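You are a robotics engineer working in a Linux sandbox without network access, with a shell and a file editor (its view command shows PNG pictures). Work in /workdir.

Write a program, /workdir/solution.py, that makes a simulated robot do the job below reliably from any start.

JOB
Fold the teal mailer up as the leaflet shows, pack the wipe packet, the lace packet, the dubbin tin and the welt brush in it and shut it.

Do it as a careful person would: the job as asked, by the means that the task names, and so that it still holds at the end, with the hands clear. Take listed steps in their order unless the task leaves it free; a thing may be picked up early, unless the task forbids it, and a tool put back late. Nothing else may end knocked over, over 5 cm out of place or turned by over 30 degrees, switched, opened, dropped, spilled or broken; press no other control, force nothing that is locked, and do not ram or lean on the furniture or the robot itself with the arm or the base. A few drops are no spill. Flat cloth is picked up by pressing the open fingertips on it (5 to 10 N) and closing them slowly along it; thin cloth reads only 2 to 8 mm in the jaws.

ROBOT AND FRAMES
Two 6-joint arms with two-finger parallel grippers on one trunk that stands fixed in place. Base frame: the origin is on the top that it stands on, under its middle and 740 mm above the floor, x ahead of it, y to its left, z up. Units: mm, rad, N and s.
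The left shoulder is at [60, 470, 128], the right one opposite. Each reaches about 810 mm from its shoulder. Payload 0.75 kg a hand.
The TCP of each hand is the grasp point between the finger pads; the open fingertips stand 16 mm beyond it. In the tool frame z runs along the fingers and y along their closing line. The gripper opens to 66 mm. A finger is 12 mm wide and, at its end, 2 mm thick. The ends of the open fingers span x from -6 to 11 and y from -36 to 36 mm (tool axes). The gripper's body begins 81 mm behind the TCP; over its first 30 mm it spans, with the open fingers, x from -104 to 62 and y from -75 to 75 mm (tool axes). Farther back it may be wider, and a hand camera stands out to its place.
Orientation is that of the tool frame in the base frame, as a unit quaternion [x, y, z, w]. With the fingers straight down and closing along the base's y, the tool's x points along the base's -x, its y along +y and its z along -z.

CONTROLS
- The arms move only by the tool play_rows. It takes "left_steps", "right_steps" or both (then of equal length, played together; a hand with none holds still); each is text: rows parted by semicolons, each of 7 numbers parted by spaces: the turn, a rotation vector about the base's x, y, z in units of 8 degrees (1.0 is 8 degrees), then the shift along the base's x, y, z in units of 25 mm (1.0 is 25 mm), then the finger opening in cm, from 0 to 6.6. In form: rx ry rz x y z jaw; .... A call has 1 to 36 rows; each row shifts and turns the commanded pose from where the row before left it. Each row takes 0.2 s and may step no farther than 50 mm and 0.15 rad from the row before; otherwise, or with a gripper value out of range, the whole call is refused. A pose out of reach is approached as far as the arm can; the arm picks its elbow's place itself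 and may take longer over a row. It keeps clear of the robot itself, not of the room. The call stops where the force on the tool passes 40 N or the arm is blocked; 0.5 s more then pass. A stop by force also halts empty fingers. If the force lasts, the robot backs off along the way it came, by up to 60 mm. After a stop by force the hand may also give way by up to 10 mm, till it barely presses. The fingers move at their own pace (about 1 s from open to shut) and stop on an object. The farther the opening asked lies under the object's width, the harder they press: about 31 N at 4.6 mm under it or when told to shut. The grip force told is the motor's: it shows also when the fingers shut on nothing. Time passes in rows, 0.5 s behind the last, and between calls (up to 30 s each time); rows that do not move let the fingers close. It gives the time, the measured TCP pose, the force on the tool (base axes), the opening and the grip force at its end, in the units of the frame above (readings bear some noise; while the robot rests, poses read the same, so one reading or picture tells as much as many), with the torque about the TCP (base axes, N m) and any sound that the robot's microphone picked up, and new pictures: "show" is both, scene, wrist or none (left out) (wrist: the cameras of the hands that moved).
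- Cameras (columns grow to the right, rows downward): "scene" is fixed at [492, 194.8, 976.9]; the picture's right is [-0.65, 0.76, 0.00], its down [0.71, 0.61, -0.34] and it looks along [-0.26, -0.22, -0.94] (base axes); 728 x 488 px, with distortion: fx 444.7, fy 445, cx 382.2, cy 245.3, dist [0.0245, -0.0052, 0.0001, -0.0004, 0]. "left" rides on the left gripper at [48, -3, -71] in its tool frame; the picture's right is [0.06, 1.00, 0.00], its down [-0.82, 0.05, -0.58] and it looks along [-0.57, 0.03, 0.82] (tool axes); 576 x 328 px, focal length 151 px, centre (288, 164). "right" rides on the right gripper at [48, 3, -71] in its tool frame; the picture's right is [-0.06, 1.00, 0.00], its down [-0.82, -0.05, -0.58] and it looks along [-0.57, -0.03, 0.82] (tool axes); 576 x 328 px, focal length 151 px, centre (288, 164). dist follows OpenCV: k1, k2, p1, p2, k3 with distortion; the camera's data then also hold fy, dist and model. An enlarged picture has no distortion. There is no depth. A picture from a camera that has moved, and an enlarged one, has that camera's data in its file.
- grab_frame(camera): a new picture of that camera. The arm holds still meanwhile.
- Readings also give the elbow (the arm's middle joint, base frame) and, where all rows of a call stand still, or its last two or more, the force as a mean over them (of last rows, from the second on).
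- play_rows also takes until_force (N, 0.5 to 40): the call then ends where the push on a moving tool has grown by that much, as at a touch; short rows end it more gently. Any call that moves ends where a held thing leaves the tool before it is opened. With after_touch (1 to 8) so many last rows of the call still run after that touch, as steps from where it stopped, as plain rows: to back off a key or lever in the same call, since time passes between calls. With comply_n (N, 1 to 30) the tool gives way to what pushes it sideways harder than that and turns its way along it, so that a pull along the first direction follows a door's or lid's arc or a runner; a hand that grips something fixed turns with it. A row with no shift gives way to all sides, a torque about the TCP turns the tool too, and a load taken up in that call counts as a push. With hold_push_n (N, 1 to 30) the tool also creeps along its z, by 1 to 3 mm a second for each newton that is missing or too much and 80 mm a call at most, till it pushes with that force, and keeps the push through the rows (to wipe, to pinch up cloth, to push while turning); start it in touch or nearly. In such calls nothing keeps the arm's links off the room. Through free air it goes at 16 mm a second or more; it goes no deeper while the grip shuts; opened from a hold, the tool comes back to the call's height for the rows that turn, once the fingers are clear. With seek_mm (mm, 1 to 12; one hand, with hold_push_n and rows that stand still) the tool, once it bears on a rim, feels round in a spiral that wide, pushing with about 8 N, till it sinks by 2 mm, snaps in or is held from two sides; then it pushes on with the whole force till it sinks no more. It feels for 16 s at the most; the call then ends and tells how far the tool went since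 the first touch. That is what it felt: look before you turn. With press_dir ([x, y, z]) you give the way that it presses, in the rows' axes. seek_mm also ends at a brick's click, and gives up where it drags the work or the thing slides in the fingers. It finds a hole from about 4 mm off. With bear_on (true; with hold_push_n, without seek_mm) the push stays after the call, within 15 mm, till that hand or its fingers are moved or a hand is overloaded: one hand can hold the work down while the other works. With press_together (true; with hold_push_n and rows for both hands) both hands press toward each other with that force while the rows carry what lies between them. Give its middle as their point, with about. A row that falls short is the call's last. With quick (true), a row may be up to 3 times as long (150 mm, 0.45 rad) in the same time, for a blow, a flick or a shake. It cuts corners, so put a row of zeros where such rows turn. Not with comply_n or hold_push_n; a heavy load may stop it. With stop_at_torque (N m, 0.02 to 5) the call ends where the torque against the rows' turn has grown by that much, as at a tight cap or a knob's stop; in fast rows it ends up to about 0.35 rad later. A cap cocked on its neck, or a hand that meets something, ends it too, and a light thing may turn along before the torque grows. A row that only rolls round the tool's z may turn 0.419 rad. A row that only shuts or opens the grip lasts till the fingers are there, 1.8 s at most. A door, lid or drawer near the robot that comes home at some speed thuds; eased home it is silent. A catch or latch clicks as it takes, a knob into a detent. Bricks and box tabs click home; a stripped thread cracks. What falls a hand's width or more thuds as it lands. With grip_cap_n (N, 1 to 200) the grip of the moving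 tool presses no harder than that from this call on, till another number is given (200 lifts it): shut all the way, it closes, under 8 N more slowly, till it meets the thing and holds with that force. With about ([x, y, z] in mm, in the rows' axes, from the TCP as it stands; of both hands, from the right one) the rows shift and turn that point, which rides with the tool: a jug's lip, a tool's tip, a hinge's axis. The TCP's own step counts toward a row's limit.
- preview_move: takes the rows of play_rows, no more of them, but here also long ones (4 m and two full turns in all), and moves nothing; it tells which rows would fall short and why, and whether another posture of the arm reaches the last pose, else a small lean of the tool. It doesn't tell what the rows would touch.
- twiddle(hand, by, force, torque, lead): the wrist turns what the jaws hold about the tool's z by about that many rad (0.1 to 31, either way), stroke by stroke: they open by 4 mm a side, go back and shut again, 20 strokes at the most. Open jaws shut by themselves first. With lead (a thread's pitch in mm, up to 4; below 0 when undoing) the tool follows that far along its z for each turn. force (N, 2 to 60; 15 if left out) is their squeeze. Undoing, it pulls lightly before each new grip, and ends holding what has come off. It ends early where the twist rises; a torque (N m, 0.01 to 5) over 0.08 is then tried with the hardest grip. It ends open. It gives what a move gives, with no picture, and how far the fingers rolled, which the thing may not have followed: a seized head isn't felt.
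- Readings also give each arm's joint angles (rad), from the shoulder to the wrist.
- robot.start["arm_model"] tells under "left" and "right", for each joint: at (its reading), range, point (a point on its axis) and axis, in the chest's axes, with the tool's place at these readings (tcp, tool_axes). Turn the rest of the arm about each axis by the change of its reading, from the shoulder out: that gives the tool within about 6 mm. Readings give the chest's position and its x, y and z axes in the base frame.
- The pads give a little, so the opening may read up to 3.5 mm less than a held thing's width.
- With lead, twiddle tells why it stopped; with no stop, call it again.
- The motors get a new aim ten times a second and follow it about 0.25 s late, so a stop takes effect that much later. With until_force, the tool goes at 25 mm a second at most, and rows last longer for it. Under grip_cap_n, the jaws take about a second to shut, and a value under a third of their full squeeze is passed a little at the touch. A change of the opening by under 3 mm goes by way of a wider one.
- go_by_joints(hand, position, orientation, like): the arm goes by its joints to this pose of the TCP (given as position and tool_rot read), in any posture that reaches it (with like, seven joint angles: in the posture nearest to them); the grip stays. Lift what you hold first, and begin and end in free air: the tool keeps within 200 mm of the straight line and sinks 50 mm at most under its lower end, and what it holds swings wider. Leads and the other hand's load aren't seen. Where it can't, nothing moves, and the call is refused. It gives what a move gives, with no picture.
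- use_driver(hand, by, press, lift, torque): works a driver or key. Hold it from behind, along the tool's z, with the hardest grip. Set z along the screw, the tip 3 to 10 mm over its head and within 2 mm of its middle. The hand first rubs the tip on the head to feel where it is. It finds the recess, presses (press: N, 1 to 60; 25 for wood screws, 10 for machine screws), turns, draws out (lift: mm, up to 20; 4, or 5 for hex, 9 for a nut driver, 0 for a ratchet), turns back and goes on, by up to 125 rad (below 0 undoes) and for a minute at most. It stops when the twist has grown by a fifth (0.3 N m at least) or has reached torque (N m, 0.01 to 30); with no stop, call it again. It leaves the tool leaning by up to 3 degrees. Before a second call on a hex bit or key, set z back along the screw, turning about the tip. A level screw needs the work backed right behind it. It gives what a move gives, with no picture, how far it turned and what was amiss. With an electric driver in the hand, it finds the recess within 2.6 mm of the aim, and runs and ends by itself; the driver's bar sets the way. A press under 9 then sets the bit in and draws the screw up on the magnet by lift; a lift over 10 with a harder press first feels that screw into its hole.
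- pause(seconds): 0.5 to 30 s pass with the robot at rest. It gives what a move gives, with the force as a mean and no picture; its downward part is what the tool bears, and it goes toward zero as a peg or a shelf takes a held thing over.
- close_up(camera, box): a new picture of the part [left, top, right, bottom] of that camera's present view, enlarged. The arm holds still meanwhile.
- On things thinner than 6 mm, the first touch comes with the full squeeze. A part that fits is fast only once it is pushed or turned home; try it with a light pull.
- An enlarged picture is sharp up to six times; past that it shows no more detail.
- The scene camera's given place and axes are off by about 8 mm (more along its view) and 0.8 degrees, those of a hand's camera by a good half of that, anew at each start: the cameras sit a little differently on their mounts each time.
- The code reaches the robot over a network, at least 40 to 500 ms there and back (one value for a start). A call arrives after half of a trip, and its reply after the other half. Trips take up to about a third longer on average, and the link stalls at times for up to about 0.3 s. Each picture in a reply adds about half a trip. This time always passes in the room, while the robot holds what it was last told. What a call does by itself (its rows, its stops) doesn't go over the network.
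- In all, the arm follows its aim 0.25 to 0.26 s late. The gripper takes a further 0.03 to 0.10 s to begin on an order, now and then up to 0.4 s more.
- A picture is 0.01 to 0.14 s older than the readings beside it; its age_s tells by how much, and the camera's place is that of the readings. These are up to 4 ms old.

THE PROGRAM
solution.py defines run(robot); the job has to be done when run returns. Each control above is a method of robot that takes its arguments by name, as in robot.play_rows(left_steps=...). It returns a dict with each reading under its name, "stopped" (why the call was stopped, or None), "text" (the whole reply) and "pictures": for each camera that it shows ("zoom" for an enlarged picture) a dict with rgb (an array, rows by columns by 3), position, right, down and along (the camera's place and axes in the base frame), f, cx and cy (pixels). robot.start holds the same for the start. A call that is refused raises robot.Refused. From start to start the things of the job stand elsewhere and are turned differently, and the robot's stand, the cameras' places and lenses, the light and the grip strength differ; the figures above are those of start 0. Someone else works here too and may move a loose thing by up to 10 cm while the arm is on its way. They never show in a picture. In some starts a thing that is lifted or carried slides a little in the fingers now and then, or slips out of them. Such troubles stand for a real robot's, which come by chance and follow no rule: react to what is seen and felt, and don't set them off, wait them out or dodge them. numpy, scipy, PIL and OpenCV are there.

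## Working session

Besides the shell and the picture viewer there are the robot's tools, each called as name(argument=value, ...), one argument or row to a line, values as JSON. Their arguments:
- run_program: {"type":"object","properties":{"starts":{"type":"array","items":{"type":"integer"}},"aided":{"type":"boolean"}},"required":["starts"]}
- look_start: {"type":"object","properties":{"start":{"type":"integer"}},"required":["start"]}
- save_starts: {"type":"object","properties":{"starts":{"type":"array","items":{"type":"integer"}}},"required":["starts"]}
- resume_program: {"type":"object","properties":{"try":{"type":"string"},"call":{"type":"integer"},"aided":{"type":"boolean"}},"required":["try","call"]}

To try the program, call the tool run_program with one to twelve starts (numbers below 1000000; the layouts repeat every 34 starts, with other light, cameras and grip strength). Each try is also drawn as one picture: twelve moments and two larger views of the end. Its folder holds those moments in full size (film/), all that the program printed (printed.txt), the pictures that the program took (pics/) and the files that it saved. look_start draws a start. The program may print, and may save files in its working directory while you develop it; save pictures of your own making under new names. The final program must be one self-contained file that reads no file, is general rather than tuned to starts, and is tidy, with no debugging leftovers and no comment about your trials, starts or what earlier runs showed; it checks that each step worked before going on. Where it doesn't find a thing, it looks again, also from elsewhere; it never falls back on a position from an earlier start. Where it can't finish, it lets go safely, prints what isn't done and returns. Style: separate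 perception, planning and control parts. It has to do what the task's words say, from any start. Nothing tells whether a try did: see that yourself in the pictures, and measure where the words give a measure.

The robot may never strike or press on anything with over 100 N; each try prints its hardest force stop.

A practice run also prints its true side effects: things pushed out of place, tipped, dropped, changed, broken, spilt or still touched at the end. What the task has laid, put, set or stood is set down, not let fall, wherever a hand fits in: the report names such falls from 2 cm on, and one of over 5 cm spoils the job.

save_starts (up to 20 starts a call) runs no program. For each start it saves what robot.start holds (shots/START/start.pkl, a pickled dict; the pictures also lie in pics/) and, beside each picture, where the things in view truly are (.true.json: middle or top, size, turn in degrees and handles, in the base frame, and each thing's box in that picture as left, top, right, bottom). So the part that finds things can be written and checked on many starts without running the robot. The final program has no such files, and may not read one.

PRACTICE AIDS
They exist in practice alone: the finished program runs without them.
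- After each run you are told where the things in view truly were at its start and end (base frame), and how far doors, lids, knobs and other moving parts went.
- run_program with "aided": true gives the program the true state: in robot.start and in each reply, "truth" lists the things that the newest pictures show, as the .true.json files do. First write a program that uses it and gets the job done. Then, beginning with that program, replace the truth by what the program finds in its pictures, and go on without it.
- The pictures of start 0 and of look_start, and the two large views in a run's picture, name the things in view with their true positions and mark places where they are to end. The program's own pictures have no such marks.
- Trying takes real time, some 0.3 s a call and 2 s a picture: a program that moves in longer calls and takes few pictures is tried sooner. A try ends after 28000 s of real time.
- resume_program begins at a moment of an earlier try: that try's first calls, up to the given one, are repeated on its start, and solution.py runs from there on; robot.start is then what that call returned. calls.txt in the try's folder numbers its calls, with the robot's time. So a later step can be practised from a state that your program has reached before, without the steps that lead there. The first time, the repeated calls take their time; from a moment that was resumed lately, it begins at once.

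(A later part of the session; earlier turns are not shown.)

```bash
cd /workdir && cat src/6_planning.py src/7_lookout.py
```

```text
# ======================================================================================
# Planning: where the hands go
#
# Ways are written in the mailer's frame for the left hand; placed() mirrors them for the right.
# A crease springs back to about 0.57 * (its largest angle - 12 degrees), so all are bent too far.
# ======================================================================================

FOLDING_PLACE = planar(220, 0, 0)  # both hands reach all panels
RAISING_PLACE = planar(336, 0, -0.04)  # the lid, which lay under the robot's mast, rises clear of it
ROLLING_PLACE = planar(230, 0, 0)
SHUTTING_PLACE = planar(172, 0, 0)  # the wrists can bend far enough to pinch the wings
OFF_LID = -0.2 * EX  # added to the fingers' direction, it leans a hand away from the open lid


def at(tip, z, y, jaw=0.0, finger=0, close=None, **more):
    """The way that puts the fingertips at `tip`, or with finger = +-1 one of them; the jaws may then `close` further."""
    offset = finger * (jaw / 2 + 1)
    return Way(tool_at(tip, z, np.asarray(y, float), offset), jaw if close is None else close, finger=offset, **more)


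def placed(way, side, place):
    mirror = np.diag([1.0, side, 1, 1])
    T = None if way.pose is None else place @ mirror @ way.pose @ mirror
    return replace(way, pose=T, push=(place @ mirror)[:3, :3] @ way.push, finger=way.finger * side)


def tipped(way, pivot, axis, angle):
    """The way that tips the held mailer by `angle` degrees about a line on the table."""
    return Way(pose(3 * UP) @ hinged(pivot, axis, np.radians(angle)) @ way.pose)


def slant(heading, dip):
    """Tool z and y for fingers that dip below the level: inward from the side at heading 0, from the front at 90."""
    level = np.array([-sind(heading), -cosd(heading), 0])
    return level * cosd(dip) - UP * sind(dip), -level * sind(dip) - UP * cosd(dip)


def vantage(place, side):
    """Clear of the mailer at that place, which the hand's camera sees from there."""
    return placed(at((np.clip(place[0, 3] + 20, 200, 360), 250, 190), (-0.1, -0.45, -1), EY, 66, swing=True), side, np.eye(4))


def outlook(x, y):
    """High over a place on the table, for both hands."""
    return {side: [placed(at((x, y, 200), -UP, EY, 66, swing=True), side, np.eye(4))] for side in SIDES}


def calibration_ways(place):
    """Varied poses from which each hand's camera sees the flat blank."""
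    middle = pose([np.clip(place[0, 3], 220, 300), place[1, 3] / 2, 110])
    for x, y, forward, inward, roll in (
        (0, 150, 0, 0.3, -40), (50, 150, -0.7, 0.3, 0), (-60, 130, -0.3, 0.6, -100), (-20, 170, -0.9, 0.9, -130),
        (40, 130, 0.1, 0.2, 60), (0, 170, -0.2, 1.0, 110), (-90, 140, 0, 0.4, -10), (70, 140, 0.5, 0.3, -70),
    ):
        T = tool_at([x, y, 0], [forward, -inward, -1], EY) @ planar(0, 0, np.radians(roll))
        yield {side: placed(Way(T, 66, swing=True), side, middle) for side in SIDES}


def pinning(X, Y, lean, force, y=-EX, jaw=50):
    """Set both fingertips on the flat card and press it to the table."""

    def above(height, **more):
        return at((X, Y, height), (*lean, -1), y, jaw, **more)

    return [above(110, swing=True), above(15), above(5, speed=25), above(5, push=-force * UP, rows=3)]


def nip_back_ear(angle, height=0, force=0, shut=False, **more):
    """One fingertip on the back ear's crease, the other at its edge, tilted about the first by `angle`."""
    span = 61.4
    width = span - (3 + angle / 20 if angle else 0)
    along, into = EY * cosd(angle - 2.15) + UP * sind(angle - 2.15), EY * sind(angle - 2.15) - UP * cosd(angle - 2.15)
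    close = 46 if shut else 66 if angle else span
    return at((-86, EAR - 4.5 + (span - width) / 2, CARD + height), into, along, width, -1, close, push=-force * UP, **more)


def behind_back_ear(angle, radius, force=0, **more):
    point, normal = outside("back ear+", {"back ear+": angle}, -86, EAR + radius)
    return at(point + 2 * normal, *slant(25, np.interp(angle, [60, 160], [45, 75])), 38, 1, push=-force * normal, **more)


def back_ear_sweep(rest):
    """The approach to an ear that stands at the angle `rest`, and the way on: under its edge, over to flat, and back."""
    under = max(9, rest - 14)
    approach = [behind_back_ear(under + 36, 110, swing=True), behind_back_ear(under, 66)]
    over = [behind_back_ear(under + 2, 46, speed=30)]
    over += [behind_back_ear(a, np.interp(a, [20, 60], [46, 42]), 1.5) for a in np.linspace(under + 9, 172, 12)]
    flat = behind_back_ear(172, 42, 10, rows=2)
    back = [behind_back_ear(*p, speed=80) for p in ((168, 42, 1), (145, 44, 0.5), (120, 52), (105, 66), (100, 100))]
    return approach, over + [flat, flat] + back


def on_back_ear(back, lean, jaw, height=40, **more):
    """Jaws round the folded back ear, `height` from its crease, the fingers leaning forward by `lean` degrees."""
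    point, normal = outside("back ear+", {"back": back, "back ear+": 93}, BACK - 32, EAR + height)
    return at(point - normal * CARD / 2, (sind(lean), 0, -cosd(lean)), EY, jaw, **more)


def raising_back_wall(back, jaw=0, height=40, **more):
    """The pinched back ear as a lever: pushed round the crease while the floor is pinned, and then straight down."""
    round_crease = np.array([sind(back + 51), 0, cosd(back + 51)]) * np.interp(back, [0, 12, 60], [0, 6, 4.5])
    push = (round_crease if back <= 62 else np.array([1.5, 0, -8])) * (jaw == 0)
    return on_back_ear(back, 55 - 0.93 * back, jaw, height, push=push, **more)


def behind_front_wall(angle, radius, force=0, jaw=38, **more):
    point, normal = outside("front", {"front": angle}, FRONT + radius, 45)
    return at(point + normal, *slant(55, np.interp(angle, [60, 160], [42, 48])), jaw, 1, push=-force * normal, **more)


def front_wall_start():
    """Bend the front wall, whose edge lies between the open jaws, just enough for it to stay up a little."""
    up = [behind_front_wall(a, 49, 3.5, 66) for a in (20, 32, 44, 56)]
    return up + [behind_front_wall(*p, jaw=66) for p in ((40, 50, 1), (24, 56), (20, 80), (35, 110))]


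def front_wall_sweep(rest):
    """The approach to the wall that stands at the angle `rest`, the way over to nearly flat, and the way back."""
    under = max(8, rest - 14)
    approach = [behind_front_wall(under + 32, 110, swing=True), behind_front_wall(under, 70)]
    over = [behind_front_wall(under + 1, 50, speed=30)]
    for a in np.linspace(under + 12, 168, 16):
        over.append(behind_front_wall(a, np.interp(a, [20, 50], [50, 46]), np.interp(a, [135, 150], [3.5, 6])))
    back = [behind_front_wall(*p, speed=60) for p in ((165, 46, 3), (140, 46, 2), (115, 50, 1), (98, 58), (90, 75), (85, 95))]
    return approach, over, back


def on_front_wall(angle, radius, jaw, Y=22, **more):
    """Jaws round the raised front wall, their tips `radius` from its crease."""
    tip = (FRONT + radius * cosd(angle), Y + 0.35 * (radius - 42), CARD / 2 + radius * sind(angle))
    return at(tip, (-cosd(angle), -0.35, -sind(angle)), -EX, jaw, **more)


def front_ear_sweep(front):
    def behind(angle, force=0, lift=0, **more):
        point, normal = outside("front ear+", {"front": front, "front ear+": angle}, FRONT + 38, EAR + 44)
        return at(point + 6 * normal + lift * UP, -UP - 0.2 * normal, -EX, push=-force * normal, **more)

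    over = [behind(a, 1.2, speed=60) for a in np.linspace(-45, 178, 12)]
    flat = behind(178, 3.5, rows=2)
    back = [behind(a, 1.2 * max(0, a - 90) / 90, speed=80) for a in np.linspace(170, 80, 7)]
    return [behind(-65, lift=60, swing=True), behind(-65)] + over + [flat, flat] + back + [behind(80, lift=60)]


def behind_side(outer, top, inner, radius, force=0, dip=44, **more):
    """Shut fingers against the inner wall, `radius` from its crease."""
    point, normal = outside("inner+", {"outer+": outer, "top+": top, "inner+": inner}, 8, INNER + radius)
    z, y = slant(12, dip)
    return at(point + 4 * normal, z, np.cross(z, y), push=-force * normal, **more)


def side_sweep():
    """Stand the side up, then push near its top, which so creases before the inner wall's crease does."""
    return [behind_side(*p) for p in (
        (15, 2, 2, 45, 1.5, 41), (28, 3, 3, 45, 1.5, 35), (42, 3, 3, 44, 1.5, 29), (56, 4, 4, 38, 1.5, 25),
        (70, 4, 4, 28, 1.5, 22), (82, 4, 4, 26, 1.5, 22), (88, 6, 4, 26, 3, 24), (89, 15, 9, 26, 4.5, 30),
        (89, 30, 10, 26, 4.5, 38), (89, 45, 10, 26, 4.5, 46), (89, 60, 10, 26, 4.5, 54), (89, 75, 10, 26, 4.5, 62),
        (89, 90, 10, 26, 4.5, 68), (89, 90, 10, 26, 4.5, 68), (86, 84, 10, 28, 0, 68), (78, 75, 10, 32, 0, 65),
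        (62, 60, 6, 40, 0, 55), (52, 52, 4, 55, 0, 50), (42, 42, 2, 90, 0, 50),
    )]


def rolling_side():
    """Open fingers, one on the outer wall and one on the inner, that roll the side in and end astride it."""

    def inner_wall(outer, top, inner):
        point, normal = outside("inner+", {"outer+": outer, "top+": top, "inner+": inner}, 0, INNER + 44)
        return point + 1.2 * normal, normal

    def raising(outer, top, dip, force=0, **more):
        point, normal = inner_wall(outer, top, 4)
        z, y = slant(0, dip)
        return at(point, z + OFF_LID, y, 66, -1, push=-force * normal, **more)

    def astride(top, inner, force, **more):
        point = inner_wall(89, top, inner)[0]
        width = OUTER + 3.5 - point[1]
        drop = np.clip(point[2] - 38, 1, np.sqrt(max(68**2 - width**2, 1)))
        z, y = slant(0, np.degrees(np.arctan2(width, drop)))
        return at(point, z + OFF_LID, y, np.hypot(width, drop) - 2, -1, push=-force * UP, **more)

    ready = [Way(pose(60 * UP) @ raising(15, 45, 38).pose, 66, swing=True), raising(15, 45, 38), raising(30, 45, 31)]
    roll = [raising(outer, 47, dip, force) for outer, dip, force in ((45, 27, 0.5), (60, 27, 1), (75, 29, 1.5), (88, 35, 2))]
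    roll += [astride(*p) for p in ((62, 4, 2), (76, 5, 3), (88, 8, 3.5))]
    roll += [astride(*p, rows=2) for p in ((88, 8, 3.5), (90, 20, 3.5), (90, 32, 3.5), (90, 45, 3.5), (88, 60, 2), (84, 76, 0), (80, 88, -2))]
    return ready, roll


def on_side_wall(jaw, height=30, X=0, **more):
    return at((X, EAR, height), -UP + OFF_LID, EY, jaw, **more)


def pinching(name, angles, X, Y, heading, jaw, back=0, **more):
    """Jaws round a flap at the blank's point (X, Y), come in from its side edge at `heading`, or `back` mm short of it."""
    T = fold(angles)[INDEX[name]]
    z = T[:3, :3] @ [cosd(heading), -sind(heading), 0]
    return at(put(T, [X, Y, CARD / 2]) - back * z, z, T[:3, 2], jaw, **more)


def on_tuck(angles, tuck, jaw=0, back=0, **more):
    return pinching("tuck", dict(angles, tuck=tuck), TUCK - 24, 63, 50, jaw, back, **more)


def beside_tuck(angles):
    return pinching("tuck", angles, TUCK - 24, 97, 35, 44, swing=True)


def beside_wing(angles):
    return pinching("wing+", angles, LID - 70, WING + 66, 26, 44, swing=True)


def on_wing(angles, wing, lid, jaw=0, back=0, down=0, **more):
    angles = dict(angles, **{"wing+": wing, "lid": lid})
    return pinching("wing+", angles, LID - 76, WING + 33, 39, jaw, back, push=-down * UP, **more)


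def backstop():
    """Set the fingertips on the table behind the back wall, so that the box cannot slide away."""

    def behind(*tip, **more):
        return at(tip, (0.55, -0.8, -1), EX, **more)

    return ([behind(-85, 125, 90, swing=True), behind(-79, 80, 30), behind(-74, 62, 17)],
            [behind(-68, 62, 9, speed=30), behind(-67, 62, 6, speed=20), behind(-67, 62, 6, push=-9 * UP, rows=3)])


def astride_tuck(angles, lid, tuck, back=0, **more):
    """One fingertip on the lid and one on the tuck flap, beyond the lid's middle."""
    angles = dict(angles, lid=lid, tuck=tuck)
    on_lid, on_flap = (point + 1.5 * normal for point, normal in (
        outside("lid", angles, TUCK + 22, -50), outside("tuck", angles, TUCK - 30, -50)))
    across = unit(on_flap - on_lid)
    z = unit(np.cross(EY, across) - 0.4 * EY)
    return at(on_lid - back * z, z, across, min(66, np.linalg.norm(on_flap - on_lid) - 2), -1, **more)


def pressing_lid(angles, lid, force=0, height=0, dip=90, jaw=56, **more):
    """One fingertip on the lid; the other passes in front of the front wall."""
    point = outside("lid", dict(angles, lid=lid), TUCK + 22, -50)[0]
    z, y = slant(90, dip)
    return at(point + (1.5 + height) * UP, z - 0.4 * EY, y, jaw, -1, push=-force * UP, **more)


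# ======================================================================================
# Planning: the things
# ======================================================================================

# Each thing's place in the box, in the order of packing: two layers, clear of the wings and the tuck flap.
PACKING = {
    "wipe packet": pose([-6, -30, CARD]),
    "lace packet": pose([-6, 30, CARD]),
    "dubbin tin": pose([-6, -30, CARD + 17]),
    "welt brush": pose([-6, 30, CARD + 17]),
}
GRIP = tool_at((0, 0, 4), (-sind(15), 0, -cosd(15)), EY)  # in a thing's frame; it leans away from the open lid
HAND_OUTLINE = put(GRIP, [(x, y, -90) for x in (-22, 22) for y in (-76, 0, 76)] + [(60, 0, -85), (-110, -24, -120), (-110, 24, -120)])
CARRY_HEIGHT, HOVER_HEIGHT = 30, 70
MAST, OPEN_LID = (60, 60), (140, 160)  # up to which x, and how far to either side, each is in the hand's way


def gap(points, polygon):
    """How far the nearest of some points lies outside a convex polygon."""
    hull = cv2.convexHull(polygon[:, :2].astype(np.float32))
    return min(-cv2.pointPolygonTest(hull, (float(x), float(y)), True) for x, y, *_ in points)


def working_areas(place):
    """Convex areas that the blank sweeps from where it lies, and in which the hands work low."""
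    parts = [[(x, y, 0) for x in xs for y in (-half, half)] for xs, half in (((-61, 61), 226), ((-120, 120), 150), ((-290, -120), 139))]
    way = [blend(place, FOLDING_PLACE, t) for t in np.linspace(0, 1, 5)]
    areas = [np.r_[put(a, part), put(b, part)] for a, b in zip(way, way[1:]) for part in parts]
    areas += [np.r_[put(FOLDING_PLACE, part), put(RAISING_PLACE, part)] for part in parts]
    hands = [[(x, y, 0) for x in xs for y in (-half, half)] for xs, half in (((-35, 60), 270), ((-210, 150), 215))]
    return areas + [put(FOLDING_PLACE, part) for part in hands]


def room_around(thing, areas):
    corners = thing.outline()
    rim = np.concatenate([np.linspace(a, b, 3, endpoint=False) for a, b in zip(corners, np.roll(corners, 1, 0))])
    return min(gap(rim, area) for area in areas)


def over(place, height, jaw=None, **more):
    return Way(pose(height * UP) @ place @ GRIP, jaw, **more)


def drawing(thing, frame, step):
    """Fingertips onto a thing's top, and the way on that slides it by `step`."""
    start, end = (pose((thing.size[2] - 3) * UP + step * share) @ frame for share in (-0.05, 1))
    press = -7 * UP
    return ([over(start, 8, 24)],
            [over(start, 0, speed=25), over(start, 0, push=press, rows=3), over(end, 0, push=press, speed=50), over(end, 0, rows=4), over(end, 30)])


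@dataclass
class Space:
    """Where one hand can go with a thing. A frame is that of the thing as the hand holds it, or would."""

    arm: Arm
    others: list  # the outlines of what else lies on the table
    obstacle: tuple

    def polar(self, frame):
        """A frame's distance and bearing from the arm's foot, and how far it is turned from that bearing."""
        x, y = frame[:2, 3] - shoulder(self.arm.side)[:2]
        bearing = np.arctan2(y, x)
        return np.array([np.hypot(x, y), bearing, yaw_of(planar(0, 0, -bearing) @ frame)])

    def framed(self, distance, bearing, turned):
        return planar(*shoulder(self.arm.side)[:2], bearing) @ planar(distance, 0, turned)

    def clearance(self, frame):
        """How far the hand keeps from the arm's foot, from the obstacle, and from what may stand beside or behind the arms."""
        distance, _, turned = self.polar(frame)
        x, y = put(frame, HAND_OUTLINE)[:, :2].T
        from_foot = distance - np.interp(abs(turned), [0, 0.5, 1, np.pi], [126, 153, 177, 265])
        from_obstacle = np.maximum(x - self.obstacle[0], abs(y) - self.obstacle[1]).min()
        return min(from_foot, from_obstacle, 585 - abs(y).max(), x.min() + 110)

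    def reaches(self, frame):
        postures = (self.arm.posture(over(frame, height).pose) for height in (0, HOVER_HEIGHT))
        return self.clearance(frame) > 0 and all(q is not None and q[4] > 0.3 for q in postures)

    def room(self, thing):
        return min([room_around(thing, [outline]) for outline in self.others] + [100])

    def grips(self, thing):
        """The frames in which the hand could take a thing where it lies, the best first."""

        def merit(frame):
            fingers = put(frame, [[x, y, 0] for x in (-8, 12) for y in (-42, 42)])
            room = min([gap(fingers, outline) for outline in self.others] + [12])
            return 0.3 * room + 0.05 * min(self.clearance(frame), 25) - abs(self.polar(frame)[2] - 0.5 * self.arm.side)

        return sorted(filter(self.reaches, thing.frames()), key=merit, reverse=True)

    def draw(self, thing):
        """For a thing that cannot be taken where it lies: the frame in which to press on it, and the step to slide it by."""

        def merit(step):
            moved = replace(thing, place=pose(step) @ thing.place)
            beyond_edge = max(0, moved.outline()[:, 0].max() - max(335, thing.outline()[:, 0].max()))
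            return min(max(map(self.clearance, moved.frames())), 20) + 0.5 * min(self.room(moved), 25) - 3 * beyond_edge

        steps = [length * turn(UP, heading) @ EX for length in (45, 70) for heading in np.radians(np.arange(0, 360, 20))]
        frames = replace(thing, round=True).frames()
        for step in sorted(steps, key=merit, reverse=True):
            frame = max(frames, key=lambda frame: min(self.clearance(frame), self.clearance(pose(step) @ frame)))
            if self.reaches(frame) and self.reaches(pose(step) @ frame):
                return frame, step
        raise Trouble(f"the {thing.name} is out of reach")

    def carrying(self, start, goal):
        """The way round the arm's foot from one frame to another, low over the table."""
        side, first, last = self.arm.side, self.polar(start), self.polar(goal)
        detours = [(d, -side * bearing, side * turned) for d in (150, 175, 210, 250) for bearing in (1.7, 1.45, 1.2, 0.9) for turned in (0, 0.4, 0.9, 1.5)]
        routes = [np.r_[np.linspace(first, via, 5)[1:], np.linspace(via, last, 5)[1:]] for via in [(first + last) / 2] + detours]

        def merit(route):
            length = np.abs(np.diff(np.r_[[first], route], axis=0)).sum(0) @ [1, 200, 100]
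            return min(min(self.clearance(self.framed(*point)) for point in route), 8) - 0.01 * length

        return [over(self.framed(*point), CARRY_HEIGHT) for point in max(routes, key=merit)]

    def parking_place(self, thing, areas):
        """The nearest place out of the areas at which the hand can set a thing down, and take it again beside the open lid."""
        side, later = self.arm.side, replace(self, obstacle=OPEN_LID)
        spots = [planar(x, side * y, yaw) for x in range(0, 301, 20) for y in range(220, 501, 20) for yaw in np.radians([0, -45 * side, 45 * side])]
        for place in sorted(spots, key=lambda place: np.linalg.norm(place[:2, 3] - thing.place[:2, 3])):
            parked = replace(thing, place=place)
            if later.clearance(place) > 12 and room_around(parked, areas) > 25 and self.room(parked) > 35 and self.reaches(place):
                return place
        raise Trouble(f"there is no room to put the {thing.name} aside")
# ======================================================================================
# Looking: the cameras at work
# ======================================================================================

BLANK_BOUNDS = np.array([[x, y, 0] for x in (-290, 130) for y in (-230, 230)])
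GOOD_AGREEMENT, LEAST_AGREEMENT = 0.55, 0.35
GOOD_LIKENESS, LEAST_LIKENESS = 0.5, 0.3


class Lookout:
    """Keeps track of the mailer and the things."""

    def __init__(self, rig):
        self.rig = rig
        self.mailer = Mailer()
        self.things = things_to_pack()

    def find_blank(self):
        self.mailer.place = planar(260, 25, 0)
        view = self.rig.view()
        if self.mailer.search(view, 156, 45) < 0.4:
            raise Trouble("the blank is not in sight")
        self.mailer.refine([view], 8, {})

    def calibrate(self):
        """Learn the errors of both arms and of all cameras, and the blank's true place, from views of the blank."""
        rig, place, ahead = self.rig, self.mailer.place, 90
        sightings = []
        for ways in calibration_ways(place):
            ways = {side: [way] for side, way in ways.items() if rig.arm[side].posture(way.pose) is not None}
            if ways:
                rig.move(ways, speed=200)
            for side in ways:
                seen, fit = fit_camera(rig.view(side), place, ahead, [14] * 3 + [0.08] * 3, 30)
                if fit.inliers > 60:
                    spread = fit.covariance + np.diag([0.3] * 3 + [0.002] * 3) ** 2
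                    sightings.append((side, rig.arm[side].q, inverse(place) @ seen, np.linalg.inv(np.linalg.cholesky(spread))))

        def split(x):
            left, right, shift = np.split(x, [len(ERROR_SIGMA), 2 * len(ERROR_SIGMA)])
            return {LEFT: left, RIGHT: right}, place @ planar(*shift)

        def residuals(x):
            errors, blank = split(x)
            gaps = [(weight, inverse(blank @ seen) @ rig.arm[side].camera(q, errors[side]) @ pose([0, 0, ahead]))
                    for side, q, seen, weight in sightings]
            return np.concatenate([weight @ np.r_[gap[:3, 3], rotvec(gap[:3, :3])] for weight, gap in gaps])

        if min(sum(sighting[0] == side for sighting in sightings) for side in SIDES) < 5:
            raise Trouble("the hands' cameras saw too little of the blank")
        sigma = np.r_[ERROR_SIGMA, ERROR_SIGMA, 15, 15, 0.02]
        x = np.zeros(len(sigma))
        for scale in (30, 5, 2.5):
            x, misfit, _ = robust_step(residuals, x, sigma, scale)
        if np.mean(np.abs(misfit) > 3) > 0.1:
            raise Trouble("the views of the blank disagree")
        errors, self.mailer.place = split(x)
        for side, arm in rig.arm.items():
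            arm.errors = errors[side]
            arm.goal = arm.true(arm.aim)

    def calibrate_scene(self):
        rig, place = self.rig, self.mailer.place
        rig.move(outlook(210, 330), speed=200)
        rig.scene_correction = np.eye(4)
        view = rig.view(points=put(place, BLANK_BOUNDS * 1.1))
        told, apparent = view.pose, Mailer(place)
        apparent.search(view, 36, 0)
        apparent.refine([view], 8, {})
        view.pose = place @ inverse(apparent.place) @ told
        seen, fit = fit_camera(view, place, 0, [10, 10, 18] + [0.015] * 3, 8)
        if fit.inliers < 80:
            raise Trouble("the scene camera saw too little of the blank")
        rig.scene_correction = seen @ inverse(told)

    def look(self, *doubts):
        """Bring the mailer's place up to date, and the crease angles in doubt; a doubt lists the options for some of them."""
        mailer = self.mailer
        corners = np.concatenate([put(mailer.place @ T, np.c_[p.outline, 0 * p.outline[:, 0]]) for T, p in zip(fold(mailer.angles), PANELS.values())])
        bounds = np.r_[corners - 25, corners + 25, put(mailer.place, [[0, 0, 120]])]
        views = [self.rig.view(side, bounds) for side in (None, *SIDES)]
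        names = [name for doubt in doubts for name in doubt[0]]
        sure = ~carried_by(names)
        mailer.refine(views, 18, {}, sure)
        nearby = mailer.agreement(views, sure), mailer.place
        if nearby[0] < GOOD_AGREEMENT:
            wide = [self.rig.view(side) for side in (None, *SIDES)]
            mailer.search(wide[0], 132, 40)
            mailer.refine(wide, 12, {}, sure)
            if mailer.agreement(wide, sure) > nearby[0] + 0.1:
                views = wide
            else:
                mailer.place = nearby[1]
        for doubt in doubts:
            mailer.choose(views, doubt)
        mailer.refine(views, 5, {name: 5 if name in names else 2 for name in PANELS if name in names or abs(mailer.angles[name]) > 20})
        if mailer.agreement(views) < LEAST_AGREEMENT:
            raise Trouble("the mailer does not look as expected")

    def find_things(self, things):
        """Look for those of the things whose place is unknown, from more and more places until each is clearly seen."""
        scores = {thing.name: LEAST_LIKENESS for thing in things if thing.place is None}
        for x, y in ((210, 330), (280, 130), (120, 270), (330, 330), (280, 450)):
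            sought = [thing for thing in things if scores.get(thing.name, 1) < GOOD_LIKENESS]
            if sought:
                self.rig.move(outlook(x, y), speed=200)
                for view, thing in product([self.rig.view(side) for side in (None, *SIDES)], sought):
                    score, place = spot(thing, view, (-110, -620), (540, 620), self.mailer.place)
                    if score > scores[thing.name]:
                        scores[thing.name], thing.place = score, place
        for thing in things:
            expect(thing.place is not None, f"the {thing.name} is not in sight")

    def sight(self, thing, side, near, within):
        """The thing's place as a hand's camera sees it, up to `within` mm from the place `near`; None if it is not there."""
        middle = near[:3, 3]
        view = self.rig.view(side, middle + np.array([[x, y, 10] for x in (-1, 1) for y in (-1, 1)]) * [within + 50, within + 50, 1])
        score, place = spot(thing, view, middle[:2] - within, middle[:2] + within, self.mailer.place, middle[2])
        return place if score > LEAST_LIKENESS else None
```

```bash
cd /workdir && cat mk && ./mk && wc -l solution.py
```

```text
#!/bin/sh
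cd /workdir && python3 build.py dev/hooks.py dev/e.py && python3 -m py_compile solution.py && rm -rf __pycache__
2077 solution.py
```

run_program(
  starts=[0,2,3,7,8,11,16,23,31,13],
  aided=true,
)

```text
start 0: the program ran to its end; ended at 936 s after 540 calls; force stops 0; side effects: none; picture: runs/070_start0/film.png
truly, at the start (base frame, mm): teal mailer middle [184.0, -3.0, 2.0], turned 117.0 degrees; wipe packet middle [172.0, 371.0, 9.0], turned -140.0 degrees; teal mailer inside top [180.0, -5.0, 3.0], turned 117.0 degrees; lace packet middle [269.0, 247.0, 9.0], turned -138.0 degrees; dubbin tin middle [244.0, -330.0, 9.0], turned -134.0 degrees; welt brush middle [137.0, -298.0, 10.0], turned -66.0 degrees; teal mailer front wall middle [263.0, 38.0, 2.0], turned to 0.0 degrees (shut 90.0, open 0.0); teal mailer right front ear middle [207.0, 145.0, 2.0], turned to -0.0 degrees (shut 90.0, open 0.0); teal mailer left front ear middle [318.0, -71.0, 2.0], turned to -0.0 degrees (shut 90.0, open 0.0); teal mailer left wall top middle [258.0, -148.0, 2.0], turned to 0.0 degrees (shut 90.0, open 0.0); teal mailer left inner wall middle [273.0, -178.0, 2.0], turned to 0.0 degrees (shut 90.0, open 0.0); teal mailer left outer wall middle [243.0, -118.0, 2.0], turned to -0.0 degrees (shut 90.0, open 0.0); teal mailer right outer wall middle [125.0, 112.0, 2.0], turned to -0.0 degrees (shut 90.0, open 0.0); teal mailer left back ear middle [161.0, -151.0, 2.0], turned to 0.0 degrees (shut 90.0, open 0.0); teal mailer right inner wall middle [94.0, 171.0, 2.0], turned to 0.0 degrees (shut 90.0, open 0.0); teal mailer back wall middle [104.0, -44.0, 2.0], turned to -0.0 degrees (shut 90.0, open 0.0)
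truly, at the end (base frame, mm): teal mailer middle [169.0, 3.0, 2.0], turned 91.0 degrees; wipe packet middle [162.0, -28.0, 12.0], turned -179.0 degrees; teal mailer inside top [165.0, 3.0, 3.0], turned 91.0 degrees; lace packet middle [164.0, 33.0, 12.0], turned -179.0 degrees; dubbin tin middle [244.0, -330.0, 9.0], turned -134.0 degrees; welt brush middle [137.0, -298.0, 10.0], turned -66.0 degrees; teal mailer right lid wing middle [96.0, 112.0, 120.0], turned to 0.3 degrees (shut 90.0, open 0.0); teal mailer left lid wing middle [98.0, -107.0, 120.0], turned to 0.9 degrees (shut 90.0, open 0.0); teal mailer right wall top middle [168.0, 98.0, 63.0], turned to 81.9 degrees (shut 90.0, open 0.0); teal mailer left wall top middle [170.0, -92.0, 63.0], turned to 79.5 degrees (shut 90.0, open 0.0); teal mailer right outer wall middle [168.0, 102.0, 32.0], turned to 89.5 degrees (shut 90.0, open 0.0); teal mailer right front ear middle [203.0, 99.0, 33.0], turned to 89.5 degrees (shut 90.0, open 0.0); teal mailer left outer wall middle [170.0, -95.0, 32.0], turned to 89.6 degrees (shut 90.0, open 0.0); teal mailer left front ear middle [205.0, -92.0, 33.0], turned to 89.5 degrees (shut 90.0, open 0.0); teal mailer right inner wall middle [168.0, 95.0, 34.0], turned to 97.4 degrees (shut 90.0, open 0.0); teal mailer left inner wall middle [170.0, -88.0, 34.0], turned to 99.7 degrees (shut 90.0, open 0.0)
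truly, parts that move: teal mailer front wall turns from 90 (shut) to 0 (open) degrees: 0 at the start, 0 to 161.2 on the way, 85.9 at the end; teal mailer right front ear turns from 90 (shut) to 0 (open) degrees: -0 at the start, -77.9 to 135.3 on the way, 89.5 at the end; teal mailer left front ear turns from 90 (shut) to 0 (open) degrees: -0 at the start, -77.9 to 154.3 on the way, 89.5 at the end; teal mailer left wall top turns from 90 (shut) to 0 (open) degrees: 0 at the start, 0 to 84.5 on the way, 79.5 at the end; teal mailer left inner wall turns from 90 (shut) to 0 (open) degrees: 0 at the start, 0 to 111.4 on the way, 99.7 at the end; teal mailer left outer wall turns from 90 (shut) to 0 (open) degrees: -0 at the start, -0 to 90 on the way, 89.6 at the end; teal mailer right outer wall turns from 90 (shut) to 0 (open) degrees: -0 at the start, -0.1 to 90.4 on the way, 89.5 at the end; teal mailer left back ear turns from 90 (shut) to 0 (open) degrees: 0 at the start, 0 to 93.5 on the way, 89.5 at the end

start 2: the program ran to its end; ended at 954 s after 687 calls; force stops 0; side effects: none; picture: runs/070_start2/film.png
truly, at the start (base frame, mm): teal mailer middle [213.0, 105.0, 2.0], turned 89.0 degrees; wipe packet middle [5.0, 303.0, 9.0], turned -147.0 degrees; teal mailer inside top [209.0, 105.0, 3.0], turned 89.0 degrees; lace packet middle [230.0, 488.0, 9.0], turned 103.0 degrees; dubbin tin middle [295.0, -185.0, 9.0], turned 44.0 degrees; welt brush middle [23.0, -152.0, 10.0], turned -140.0 degrees; teal mailer right inner wall middle [217.0, 301.0, 2.0], turned to 0.0 degrees (shut 90.0, open 0.0); teal mailer right wall top middle [216.0, 268.0, 2.0], turned to 0.0 degrees (shut 90.0, open 0.0); teal mailer right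 front ear middle [303.0, 225.0, 2.0], turned to -0.0 degrees (shut 90.0, open 0.0); teal mailer right outer wall middle [215.0, 234.0, 2.0], turned to -0.0 degrees (shut 90.0, open 0.0); teal mailer right back ear middle [127.0, 228.0, 2.0], turned to 0.0 degrees (shut 90.0, open 0.0); teal mailer front wall middle [302.0, 104.0, 2.0], turned to 0.0 degrees (shut 90.0, open 0.0); teal mailer right lid wing middle [37.0, 218.0, 2.0], turned to 0.0 degrees (shut 90.0, open 0.0)
truly, at the end (base frame, mm): teal mailer middle [179.0, 6.0, 2.0], turned 88.0 degrees; teal mailer right wall top middle [183.0, 102.0, 63.0], turned to 88.9 degrees (shut 90.0, open 0.0); teal mailer left wall top middle [175.0, -89.0, 63.0], turned to 88.6 degrees (shut 90.0, open 0.0); teal mailer right outer wall middle [183.0, 105.0, 32.0], turned to 89.5 degrees (shut 90.0, open 0.0); teal mailer right front ear middle [218.0, 100.0, 33.0], turned to 89.5 degrees (shut 90.0, open 0.0); teal mailer right inner wall middle [183.0, 98.0, 33.0], turned to 90.5 degrees (shut 90.0, open 0.0); teal mailer right lid wing middle [175.0, 94.0, 37.0], turned to 89.0 degrees (shut 90.0, open 0.0); teal mailer left front ear middle [211.0, -90.0, 33.0], turned to 89.5 degrees (shut 90.0, open 0.0); teal mailer left outer wall middle [175.0, -92.0, 32.0], turned to 89.5 degrees (shut 90.0, open 0.0); teal mailer right back ear middle [147.0, 103.0, 33.0], turned to 89.5 degrees (shut 90.0, open 0.0); teal mailer left inner wall middle [175.0, -85.0, 33.0], turned to 90.7 degrees (shut 90.0, open 0.0); teal mailer left lid wing middle [168.0, -81.0, 37.0], turned to 89.0 degrees (shut 90.0, open 0.0); teal mailer left back ear middle [139.0, -87.0, 33.0], turned to 89.5 degrees (shut 90.0, open 0.0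); teal mailer lid middle [171.0, 7.0, 60.0], turned to 98.1 degrees (shut 90.0, open 0.0); teal mailer tuck flap middle [232.0, 4.0, 31.0], turned to 80.6 degrees (shut 90.0, open 0.0); teal mailer front wall middle [241.0, 4.0, 32.0], turned to 84.4 degrees (shut 90.0, open 0.0)
truly, parts that move: teal mailer right inner wall turns from 90 (shut) to 0 (open) degrees: 0 at the start, 0 to 105.6 on the way, 90.5 at the end; teal mailer right wall top turns from 90 (shut) to 0 (open) degrees: 0 at the start, 0 to 97.7 on the way, 88.9 at the end; teal mailer right front ear turns from 90 (shut) to 0 (open) degrees: -0 at the start, -76.1 to 130.4 on the way, 89.5 at the end; teal mailer right outer wall turns from 90 (shut) to 0 (open) degrees: -0 at the start, -0 to 90.1 on the way, 89.5 at the end; teal mailer right back ear turns from 90 (shut) to 0 (open) degrees: 0 at the start, 0 to 89.7 on the way, 89.5 at the end; teal mailer front wall turns from 90 (shut) to 0 (open) degrees: 0 at the start, 0 to 161 on the way, 84.4 at the end; teal mailer right lid wing turns from 90 (shut) to 0 (open) degrees: 0 at the start, -0.8 to 93.1 on the way, 89 at the end; teal mailer back wall turns from 90 (shut) to 0 (open) degrees: -0 at the start, -0.4 to 89.4 on the way, 84.2 at the end

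start 3: the program ran to its end; ended at 859 s after 509 calls; force stops 0; side effects: none; picture: runs/070_start3/film.png
truly, at the start (base frame, mm): teal mailer middle [362.0, 10.0, 2.0], turned 106.0 degrees; wipe packet middle [382.0, 429.0, 9.0], turned 127.0 degrees; teal mailer inside top [358.0, 9.0, 3.0], turned 106.0 degrees; lace packet middle [366.0, 320.0, 9.0], turned 166.0 degrees; dubbin tin middle [418.0, -331.0, 9.0], turned 132.0 degrees; welt brush middle [201.0, -234.0, 10.0], turned -21.0 degrees; teal mailer right inner wall middle [307.0, 198.0, 2.0], turned to 0.0 degrees (shut 90.0, open 0.0); teal mailer right wall top middle [316.0, 166.0, 2.0], turned to 0.0 degrees (shut 90.0, open 0.0); teal mailer right front ear middle [413.0, 151.0, 2.0], turned to -0.0 degrees (shut 90.0, open 0.0); teal mailer right outer wall middle [326.0, 134.0, 2.0], turned to -0.0 degrees (shut 90.0, open 0.0); teal mailer right back ear middle [244.0, 101.0, 2.0], turned to 0.0 degrees (shut 90.0, open 0.0); teal mailer left back ear middle [311.0, -131.0, 2.0], turned to 0.0 degrees (shut 90.0, open 0.0); teal mailer left lid wing middle [222.0, -145.0, 2.0], turned to 0.0 degrees (shut 90.0, open 0.0); teal mailer back wall middle [276.0, -15.0, 2.0], turned to -0.0 degrees (shut 90.0, open 0.0); teal mailer lid middle [192.0, -40.0, 2.0], turned to -0.0 degrees (shut 90.0, open 0.0); teal mailer front wall middle [448.0, 35.0, 2.0], turned to 0.0 degrees (shut 90.0, open 0.0)
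truly, at the end (base frame, mm): teal mailer middle [172.0, 2.0, 2.0], turned 90.0 degrees; wipe packet middle [164.0, -30.0, 12.0], turned 179.0 degrees; teal mailer inside top [168.0, 2.0, 3.0], turned 90.0 degrees; lace packet middle [165.0, 31.0, 12.0], turned 179.0 degrees; dubbin tin middle [418.0, -331.0, 9.0], turned 132.0 degrees; welt brush middle [201.0, -319.0, 10.0], turned 0.0 degrees; teal mailer right lid wing middle [101.0, 112.0, 120.0], turned to 0.7 degrees (shut 90.0, open 0.0); teal mailer left lid wing middle [99.0, -107.0, 120.0], turned to 0.9 degrees (shut 90.0, open 0.0); teal mailer right wall top middle [172.0, 97.0, 63.0], turned to 81.8 degrees (shut 90.0, open 0.0); teal mailer left wall top middle [171.0, -94.0, 63.0], turned to 79.6 degrees (shut 90.0, open 0.0); teal mailer right outer wall middle [172.0, 100.0, 32.0], turned to 89.5 degrees (shut 90.0, open 0.0); teal mailer right front ear middle [207.0, 96.0, 33.0], turned to 89.5 degrees (shut 90.0, open 0.0); teal mailer left front ear middle [206.0, -94.0, 33.0], turned to 89.5 degrees (shut 90.0, open 0.0); teal mailer left outer wall middle [171.0, -97.0, 32.0], turned to 89.6 degrees (shut 90.0, open 0.0); teal mailer right inner wall middle [172.0, 93.0, 34.0], turned to 97.5 degrees (shut 90.0, open 0.0); teal mailer left inner wall middle [171.0, -90.0, 34.0], turned to 99.6 degrees (shut 90.0, open 0.0)
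truly, parts that move: teal mailer right inner wall turns from 90 (shut) to 0 (open) degrees: 0 at the start, 0 to 105.7 on the way, 97.5 at the end; teal mailer right wall top turns from 90 (shut) to 0 (open) degrees: 0 at the start, 0 to 95.2 on the way, 81.8 at the end; teal mailer right front ear turns from 90 (shut) to 0 (open) degrees: -0 at the start, -77.1 to 131.4 on the way, 89.5 at the end; teal mailer right outer wall turns from 90 (shut) to 0 (open) degrees: -0 at the start, -0.1 to 90.3 on the way, 89.5 at the end; teal mailer right back ear turns from 90 (shut) to 0 (open) degrees: 0 at the start, 0 to 89.9 on the way, 89.5 at the end; teal mailer left back ear turns from 90 (shut) to 0 (open) degrees: 0 at the start, 0 to 92 on the way, 89.5 at the end; teal mailer left lid wing turns from 90 (shut) to 0 (open) degrees: 0 at the start, 0 to 1.1 on the way, 0.9 at the end; teal mailer back wall turns from 90 (shut) to 0 (open) degrees: -0 at the start, -0.3 to 89 on the way, 83.7 at the end

start 7: the program ran to its end; ended at 983 s after 723 calls; force stops 0; side effects: none; picture: runs/070_start7/film.png
truly, at the start (base frame, mm): teal mailer middle [268.0, 94.0, 2.0], turned 85.0 degrees; wipe packet middle [164.0, 317.0, 9.0], turned -22.0 degrees; teal mailer inside top [264.0, 95.0, 3.0], turned 85.0 degrees; lace packet middle [-9.0, 354.0, 9.0], turned 179.0 degrees; dubbin tin middle [207.0, -215.0, 9.0], turned 144.0 degrees; welt brush middle [366.0, -156.0, 10.0], turned -60.0 degrees; teal mailer left outer wall middle [256.0, -34.0, 2.0], turned to -0.0 degrees (shut 90.0, open 0.0); teal mailer left wall top middle [253.0, -68.0, 2.0], turned to 0.0 degrees (shut 90.0, open 0.0); teal mailer left front ear middle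 [344.0, -35.0, 2.0], turned to -0.0 degrees (shut 90.0, open 0.0); teal mailer left inner wall middle [250.0, -101.0, 2.0], turned to 0.0 degrees (shut 90.0, open 0.0); teal mailer left back ear middle [169.0, -18.0, 2.0], turned to 0.0 degrees (shut 90.0, open 0.0); teal mailer front wall middle [357.0, 86.0, 2.0], turned to 0.0 degrees (shut 90.0, open 0.0); teal mailer right inner wall middle [287.0, 289.0, 2.0], turned to 0.0 degrees (shut 90.0, open 0.0); teal mailer right wall top middle [284.0, 256.0, 2.0], turned to 0.0 degrees (shut 90.0, open 0.0); teal mailer right front ear middle [368.0, 206.0, 2.0], turned to -0.0 degrees (shut 90.0, open 0.0); teal mailer back wall middle [179.0, 103.0, 2.0], turned to -0.0 degrees (shut 90.0, open 0.0)
truly, at the end (base frame, mm): teal mailer middle [169.0, -1.0, 2.0], turned 91.0 degrees; wipe packet middle [170.0, -31.0, 12.0], turned 2.0 degrees; lace packet middle [165.0, 29.0, 12.0], turned -178.0 degrees; welt brush middle [164.0, 30.0, 30.0], turned 2.0 degrees; teal mailer left lid wing middle [163.0, -89.0, 88.0], turned to 87.6 degrees (shut 90.0, open 0.0); teal mailer left wall top middle [171.0, -96.0, 63.0], turned to 88.6 degrees (shut 90.0, open 0.0); teal mailer right lid wing middle [159.0, 87.0, 88.0], turned to 87.6 degrees (shut 90.0, open 0.0); teal mailer right wall top middle [167.0, 94.0, 63.0], turned to 88.7 degrees (shut 90.0, open 0.0); teal mailer left front ear middle [207.0, -96.0, 33.0], turned to 89.5 degrees (shut 90.0, open 0.0); teal mailer left outer wall middle [171.0, -100.0, 32.0], turned to 89.5 degrees (shut 90.0, open 0.0); teal mailer left inner wall middle [171.0, -93.0, 33.0], turned to 90.7 degrees (shut 90.0, open 0.0); teal mailer right front ear middle [203.0, 95.0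, 33.0], turned to 89.5 degrees (shut 90.0, open 0.0); teal mailer right outer wall middle [167.0, 97.0, 32.0], turned to 89.5 degrees (shut 90.0, open 0.0); teal mailer left back ear middle [135.0, -97.0, 33.0], turned to 89.5 degrees (shut 90.0, open 0.0); teal mailer right inner wall middle [167.0, 90.0, 33.0], turned to 90.6 degrees (shut 90.0, open 0.0); teal mailer right back ear middle [131.0, 93.0, 33.0], turned to 89.5 degrees (shut 90.0, open 0.0)
truly, parts that move: teal mailer left outer wall turns from 90 (shut) to 0 (open) degrees: -0 at the start, -0 to 90.4 on the way, 89.5 at the end; teal mailer left wall top turns from 90 (shut) to 0 (open) degrees: 0 at the start, 0 to 88.7 on the way, 88.6 at the end; teal mailer left front ear turns from 90 (shut) to 0 (open) degrees: -0 at the start, -77.2 to 141.1 on the way, 89.5 at the end; teal mailer left inner wall turns from 90 (shut) to 0 (open) degrees: 0 at the start, 0 to 110.2 on the way, 90.7 at the end; teal mailer left back ear turns from 90 (shut) to 0 (open) degrees: 0 at the start, 0 to 92.5 on the way, 89.5 at the end; teal mailer front wall turns from 90 (shut) to 0 (open) degrees: 0 at the start, 0 to 161.1 on the way, 84.4 at the end; teal mailer right inner wall turns from 90 (shut) to 0 (open) degrees: 0 at the start, 0 to 108.9 on the way, 90.6 at the end; teal mailer right wall top turns from 90 (shut) to 0 (open) degrees: 0 at the start, 0 to 93.1 on the way, 88.7 at the end

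start 8: the program ran to its end; ended at 1124 s after 734 calls; force stops 0; side effects: none; picture: runs/070_start8/film.png
truly, at the start (base frame, mm): teal mailer middle [214.0, -49.0, 2.0], turned 68.0 degrees; wipe packet middle [59.0, 326.0, 9.0], turned 19.0 degrees; teal mailer inside top [211.0, -48.0, 3.0], turned 68.0 degrees; lace packet middle [202.0, 250.0, 9.0], turned 145.0 degrees; dubbin tin middle [236.0, -498.0, 9.0], turned -13.0 degrees; welt brush middle [239.0, -285.0, 10.0], turned -176.0 degrees; teal mailer right front ear middle [342.0, 29.0, 2.0], turned to -0.0 degrees (shut 90.0, open 0.0); teal mailer right wall top middle [276.0, 101.0, 2.0], turned to 0.0 degrees (shut 90.0, open 0.0); teal mailer right outer wall middle [263.0, 70.0, 2.0], turned to -0.0 degrees (shut 90.0, open 0.0); teal mailer right inner wall middle [289.0, 132.0, 2.0], turned to 0.0 degrees (shut 90.0, open 0.0); teal mailer front wall middle [297.0, -83.0, 2.0], turned to 0.0 degrees (shut 90.0, open 0.0); teal mailer left front ear middle [250.0, -195.0, 2.0], turned to -0.0 degrees (shut 90.0, open 0.0); teal mailer right back ear middle [179.0, 96.0, 2.0], turned to 0.0 degrees (shut 90.0, open 0.0); teal mailer back wall middle [131.0, -15.0, 2.0], turned to -0.0 degrees (shut 90.0, open 0.0); teal mailer left wall top middle [152.0, -200.0, 2.0], turned to 0.0 degrees (shut 90.0, open 0.0); teal mailer left outer wall middle [165.0, -169.0, 2.0], turned to -0.0 degrees (shut 90.0, open 0.0)
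truly, at the end (base frame, mm): teal mailer middle [184.0, 3.0, 2.0], turned 85.0 degrees; lace packet middle [182.0, 32.0, 12.0], turned 174.0 degrees; teal mailer right wall top middle [193.0, 98.0, 63.0], turned to 88.3 degrees (shut 90.0, open 0.0); teal mailer left wall top middle [175.0, -91.0, 63.0], turned to 88.1 degrees (shut 90.0, open 0.0); teal mailer left front ear middle [210.0, -95.0, 33.0], turned to 89.5 degrees (shut 90.0, open 0.0); teal mailer right outer wall middle [193.0, 102.0, 32.0], turned to 89.5 degrees (shut 90.0, open 0.0); teal mailer left outer wall middle [174.0, -95.0, 32.0], turned to 89.5 degrees (shut 90.0, open 0.0); teal mailer right back ear middle [157.0, 102.0, 33.0], turned to 89.5 degrees (shut 90.0, open 0.0); teal mailer right lid wing middle [184.0, 91.0, 37.0], turned to 89.0 degrees (shut 90.0, open 0.0); teal mailer right inner wall middle [192.0, 94.0, 33.0], turned to 91.0 degrees (shut 90.0, open 0.0); teal mailer right front ear middle [228.0, 95.0, 33.0], turned to 89.5 degrees (shut 90.0, open 0.0); teal mailer left inner wall middle [175.0, -88.0, 33.0], turned to 91.2 degrees (shut 90.0, open 0.0); teal mailer left lid wing middle [168.0, -83.0, 37.0], turned to 89.0 degrees (shut 90.0, open 0.0); teal mailer left back ear middle [139.0, -88.0, 33.0], turned to 89.5 degrees (shut 90.0, open 0.0); teal mailer lid middle [176.0, 4.0, 60.0], turned to 98.1 degrees (shut 90.0, open 0.0); teal mailer front wall middle [245.0, -2.0, 32.0], turned to 84.2 degrees (shut 90.0, open 0.0)
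truly, parts that move: teal mailer right front ear turns from 90 (shut) to 0 (open) degrees: -0 at the start, -76.1 to 129.7 on the way, 89.5 at the end; teal mailer right wall top turns from 90 (shut) to 0 (open) degrees: 0 at the start, 0 to 91.5 on the way, 88.3 at the end; teal mailer right outer wall turns from 90 (shut) to 0 (open) degrees: -0 at the start, -0.1 to 90.2 on the way, 89.5 at the end; teal mailer right inner wall turns from 90 (shut) to 0 (open) degrees: 0 at the start, 0 to 108.3 on the way, 91 at the end; teal mailer front wall turns from 90 (shut) to 0 (open) degrees: 0 at the start, 0 to 160.9 on the way, 84.2 at the end; teal mailer left front ear turns from 90 (shut) to 0 (open) degrees: -0 at the start, -76.1 to 143.2 on the way, 89.5 at the end; teal mailer right back ear turns from 90 (shut) to 0 (open) degrees: 0 at the start, 0 to 90.2 on the way, 89.5 at the end; teal mailer back wall turns from 90 (shut) to 0 (open) degrees: -0 at the start, -0.6 to 88.8 on the way, 84.2 at the end

start 11: the program ran to its end; ended at 1072 s after 655 calls; force stops 0; side effects: none; picture: runs/070_start11/film.png
truly, at the start (base frame, mm): teal mailer middle [226.0, -10.0, 2.0], turned 98.0 degrees; wipe packet middle [164.0, 296.0, 9.0], turned 151.0 degrees; teal mailer inside top [222.0, -10.0, 3.0], turned 98.0 degrees; lace packet middle [350.0, 288.0, 9.0], turned 75.0 degrees; dubbin tin middle [258.0, -305.0, 9.0], turned -168.0 degrees; welt brush middle [63.0, -318.0, 10.0], turned 14.0 degrees; teal mailer right front ear middle [297.0, 122.0, 2.0], turned to -0.0 degrees (shut 90.0, open 0.0); teal mailer left inner wall middle [253.0, -204.0, 2.0], turned to 0.0 degrees (shut 90.0, open 0.0); teal mailer left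 wall top middle [248.0, -171.0, 2.0], turned to 0.0 degrees (shut 90.0, open 0.0); teal mailer left front ear middle [330.0, -118.0, 2.0], turned to -0.0 degrees (shut 90.0, open 0.0); teal mailer right wall top middle [204.0, 152.0, 2.0], turned to 0.0 degrees (shut 90.0, open 0.0); teal mailer left outer wall middle [244.0, -137.0, 2.0], turned to -0.0 degrees (shut 90.0, open 0.0); teal mailer right outer wall middle [208.0, 118.0, 2.0], turned to -0.0 degrees (shut 90.0, open 0.0); teal mailer right inner wall middle [199.0, 185.0, 2.0], turned to 0.0 degrees (shut 90.0, open 0.0); teal mailer front wall middle [314.0, 3.0, 2.0], turned to 0.0 degrees (shut 90.0, open 0.0); teal mailer left back ear middle [155.0, -142.0, 2.0], turned to 0.0 degrees (shut 90.0, open 0.0)
truly, at the end (base frame, mm): teal mailer middle [179.0, 3.0, 2.0], turned 84.0 degrees; lace packet middle [174.0, 33.0, 12.0], turned -6.0 degrees; teal mailer right wall top middle [190.0, 98.0, 63.0], turned to 88.7 degrees (shut 90.0, open 0.0); teal mailer left wall top middle [169.0, -92.0, 63.0], turned to 88.6 degrees (shut 90.0, open 0.0); teal mailer right outer wall middle [190.0, 101.0, 32.0], turned to 89.5 degrees (shut 90.0, open 0.0); teal mailer left front ear middle [203.0, -95.0, 33.0], turned to 89.5 degrees (shut 90.0, open 0.0); teal mailer left outer wall middle [168.0, -95.0, 32.0], turned to 89.5 degrees (shut 90.0, open 0.0); teal mailer right lid wing middle [181.0, 91.0, 37.0], turned to 89.0 degrees (shut 90.0, open 0.0); teal mailer right back ear middle [154.0, 102.0, 33.0], turned to 89.5 degrees (shut 90.0, open 0.0); teal mailer right inner wall middle [189.0, 94.0, 33.0], turned to 90.6 degrees (shut 90.0, open 0.0); teal mailer right front ear middle [224.0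, 94.0, 33.0], turned to 89.5 degrees (shut 90.0, open 0.0); teal mailer left inner wall middle [169.0, -88.0, 33.0], turned to 90.7 degrees (shut 90.0, open 0.0); teal mailer left lid wing middle [162.0, -83.0, 37.0], turned to 89.0 degrees (shut 90.0, open 0.0); teal mailer left back ear middle [133.0, -88.0, 33.0], turned to 89.5 degrees (shut 90.0, open 0.0); teal mailer lid middle [172.0, 4.0, 60.0], turned to 98.0 degrees (shut 90.0, open 0.0); teal mailer front wall middle [240.0, -4.0, 32.0], turned to 85.9 degrees (shut 90.0, open 0.0)
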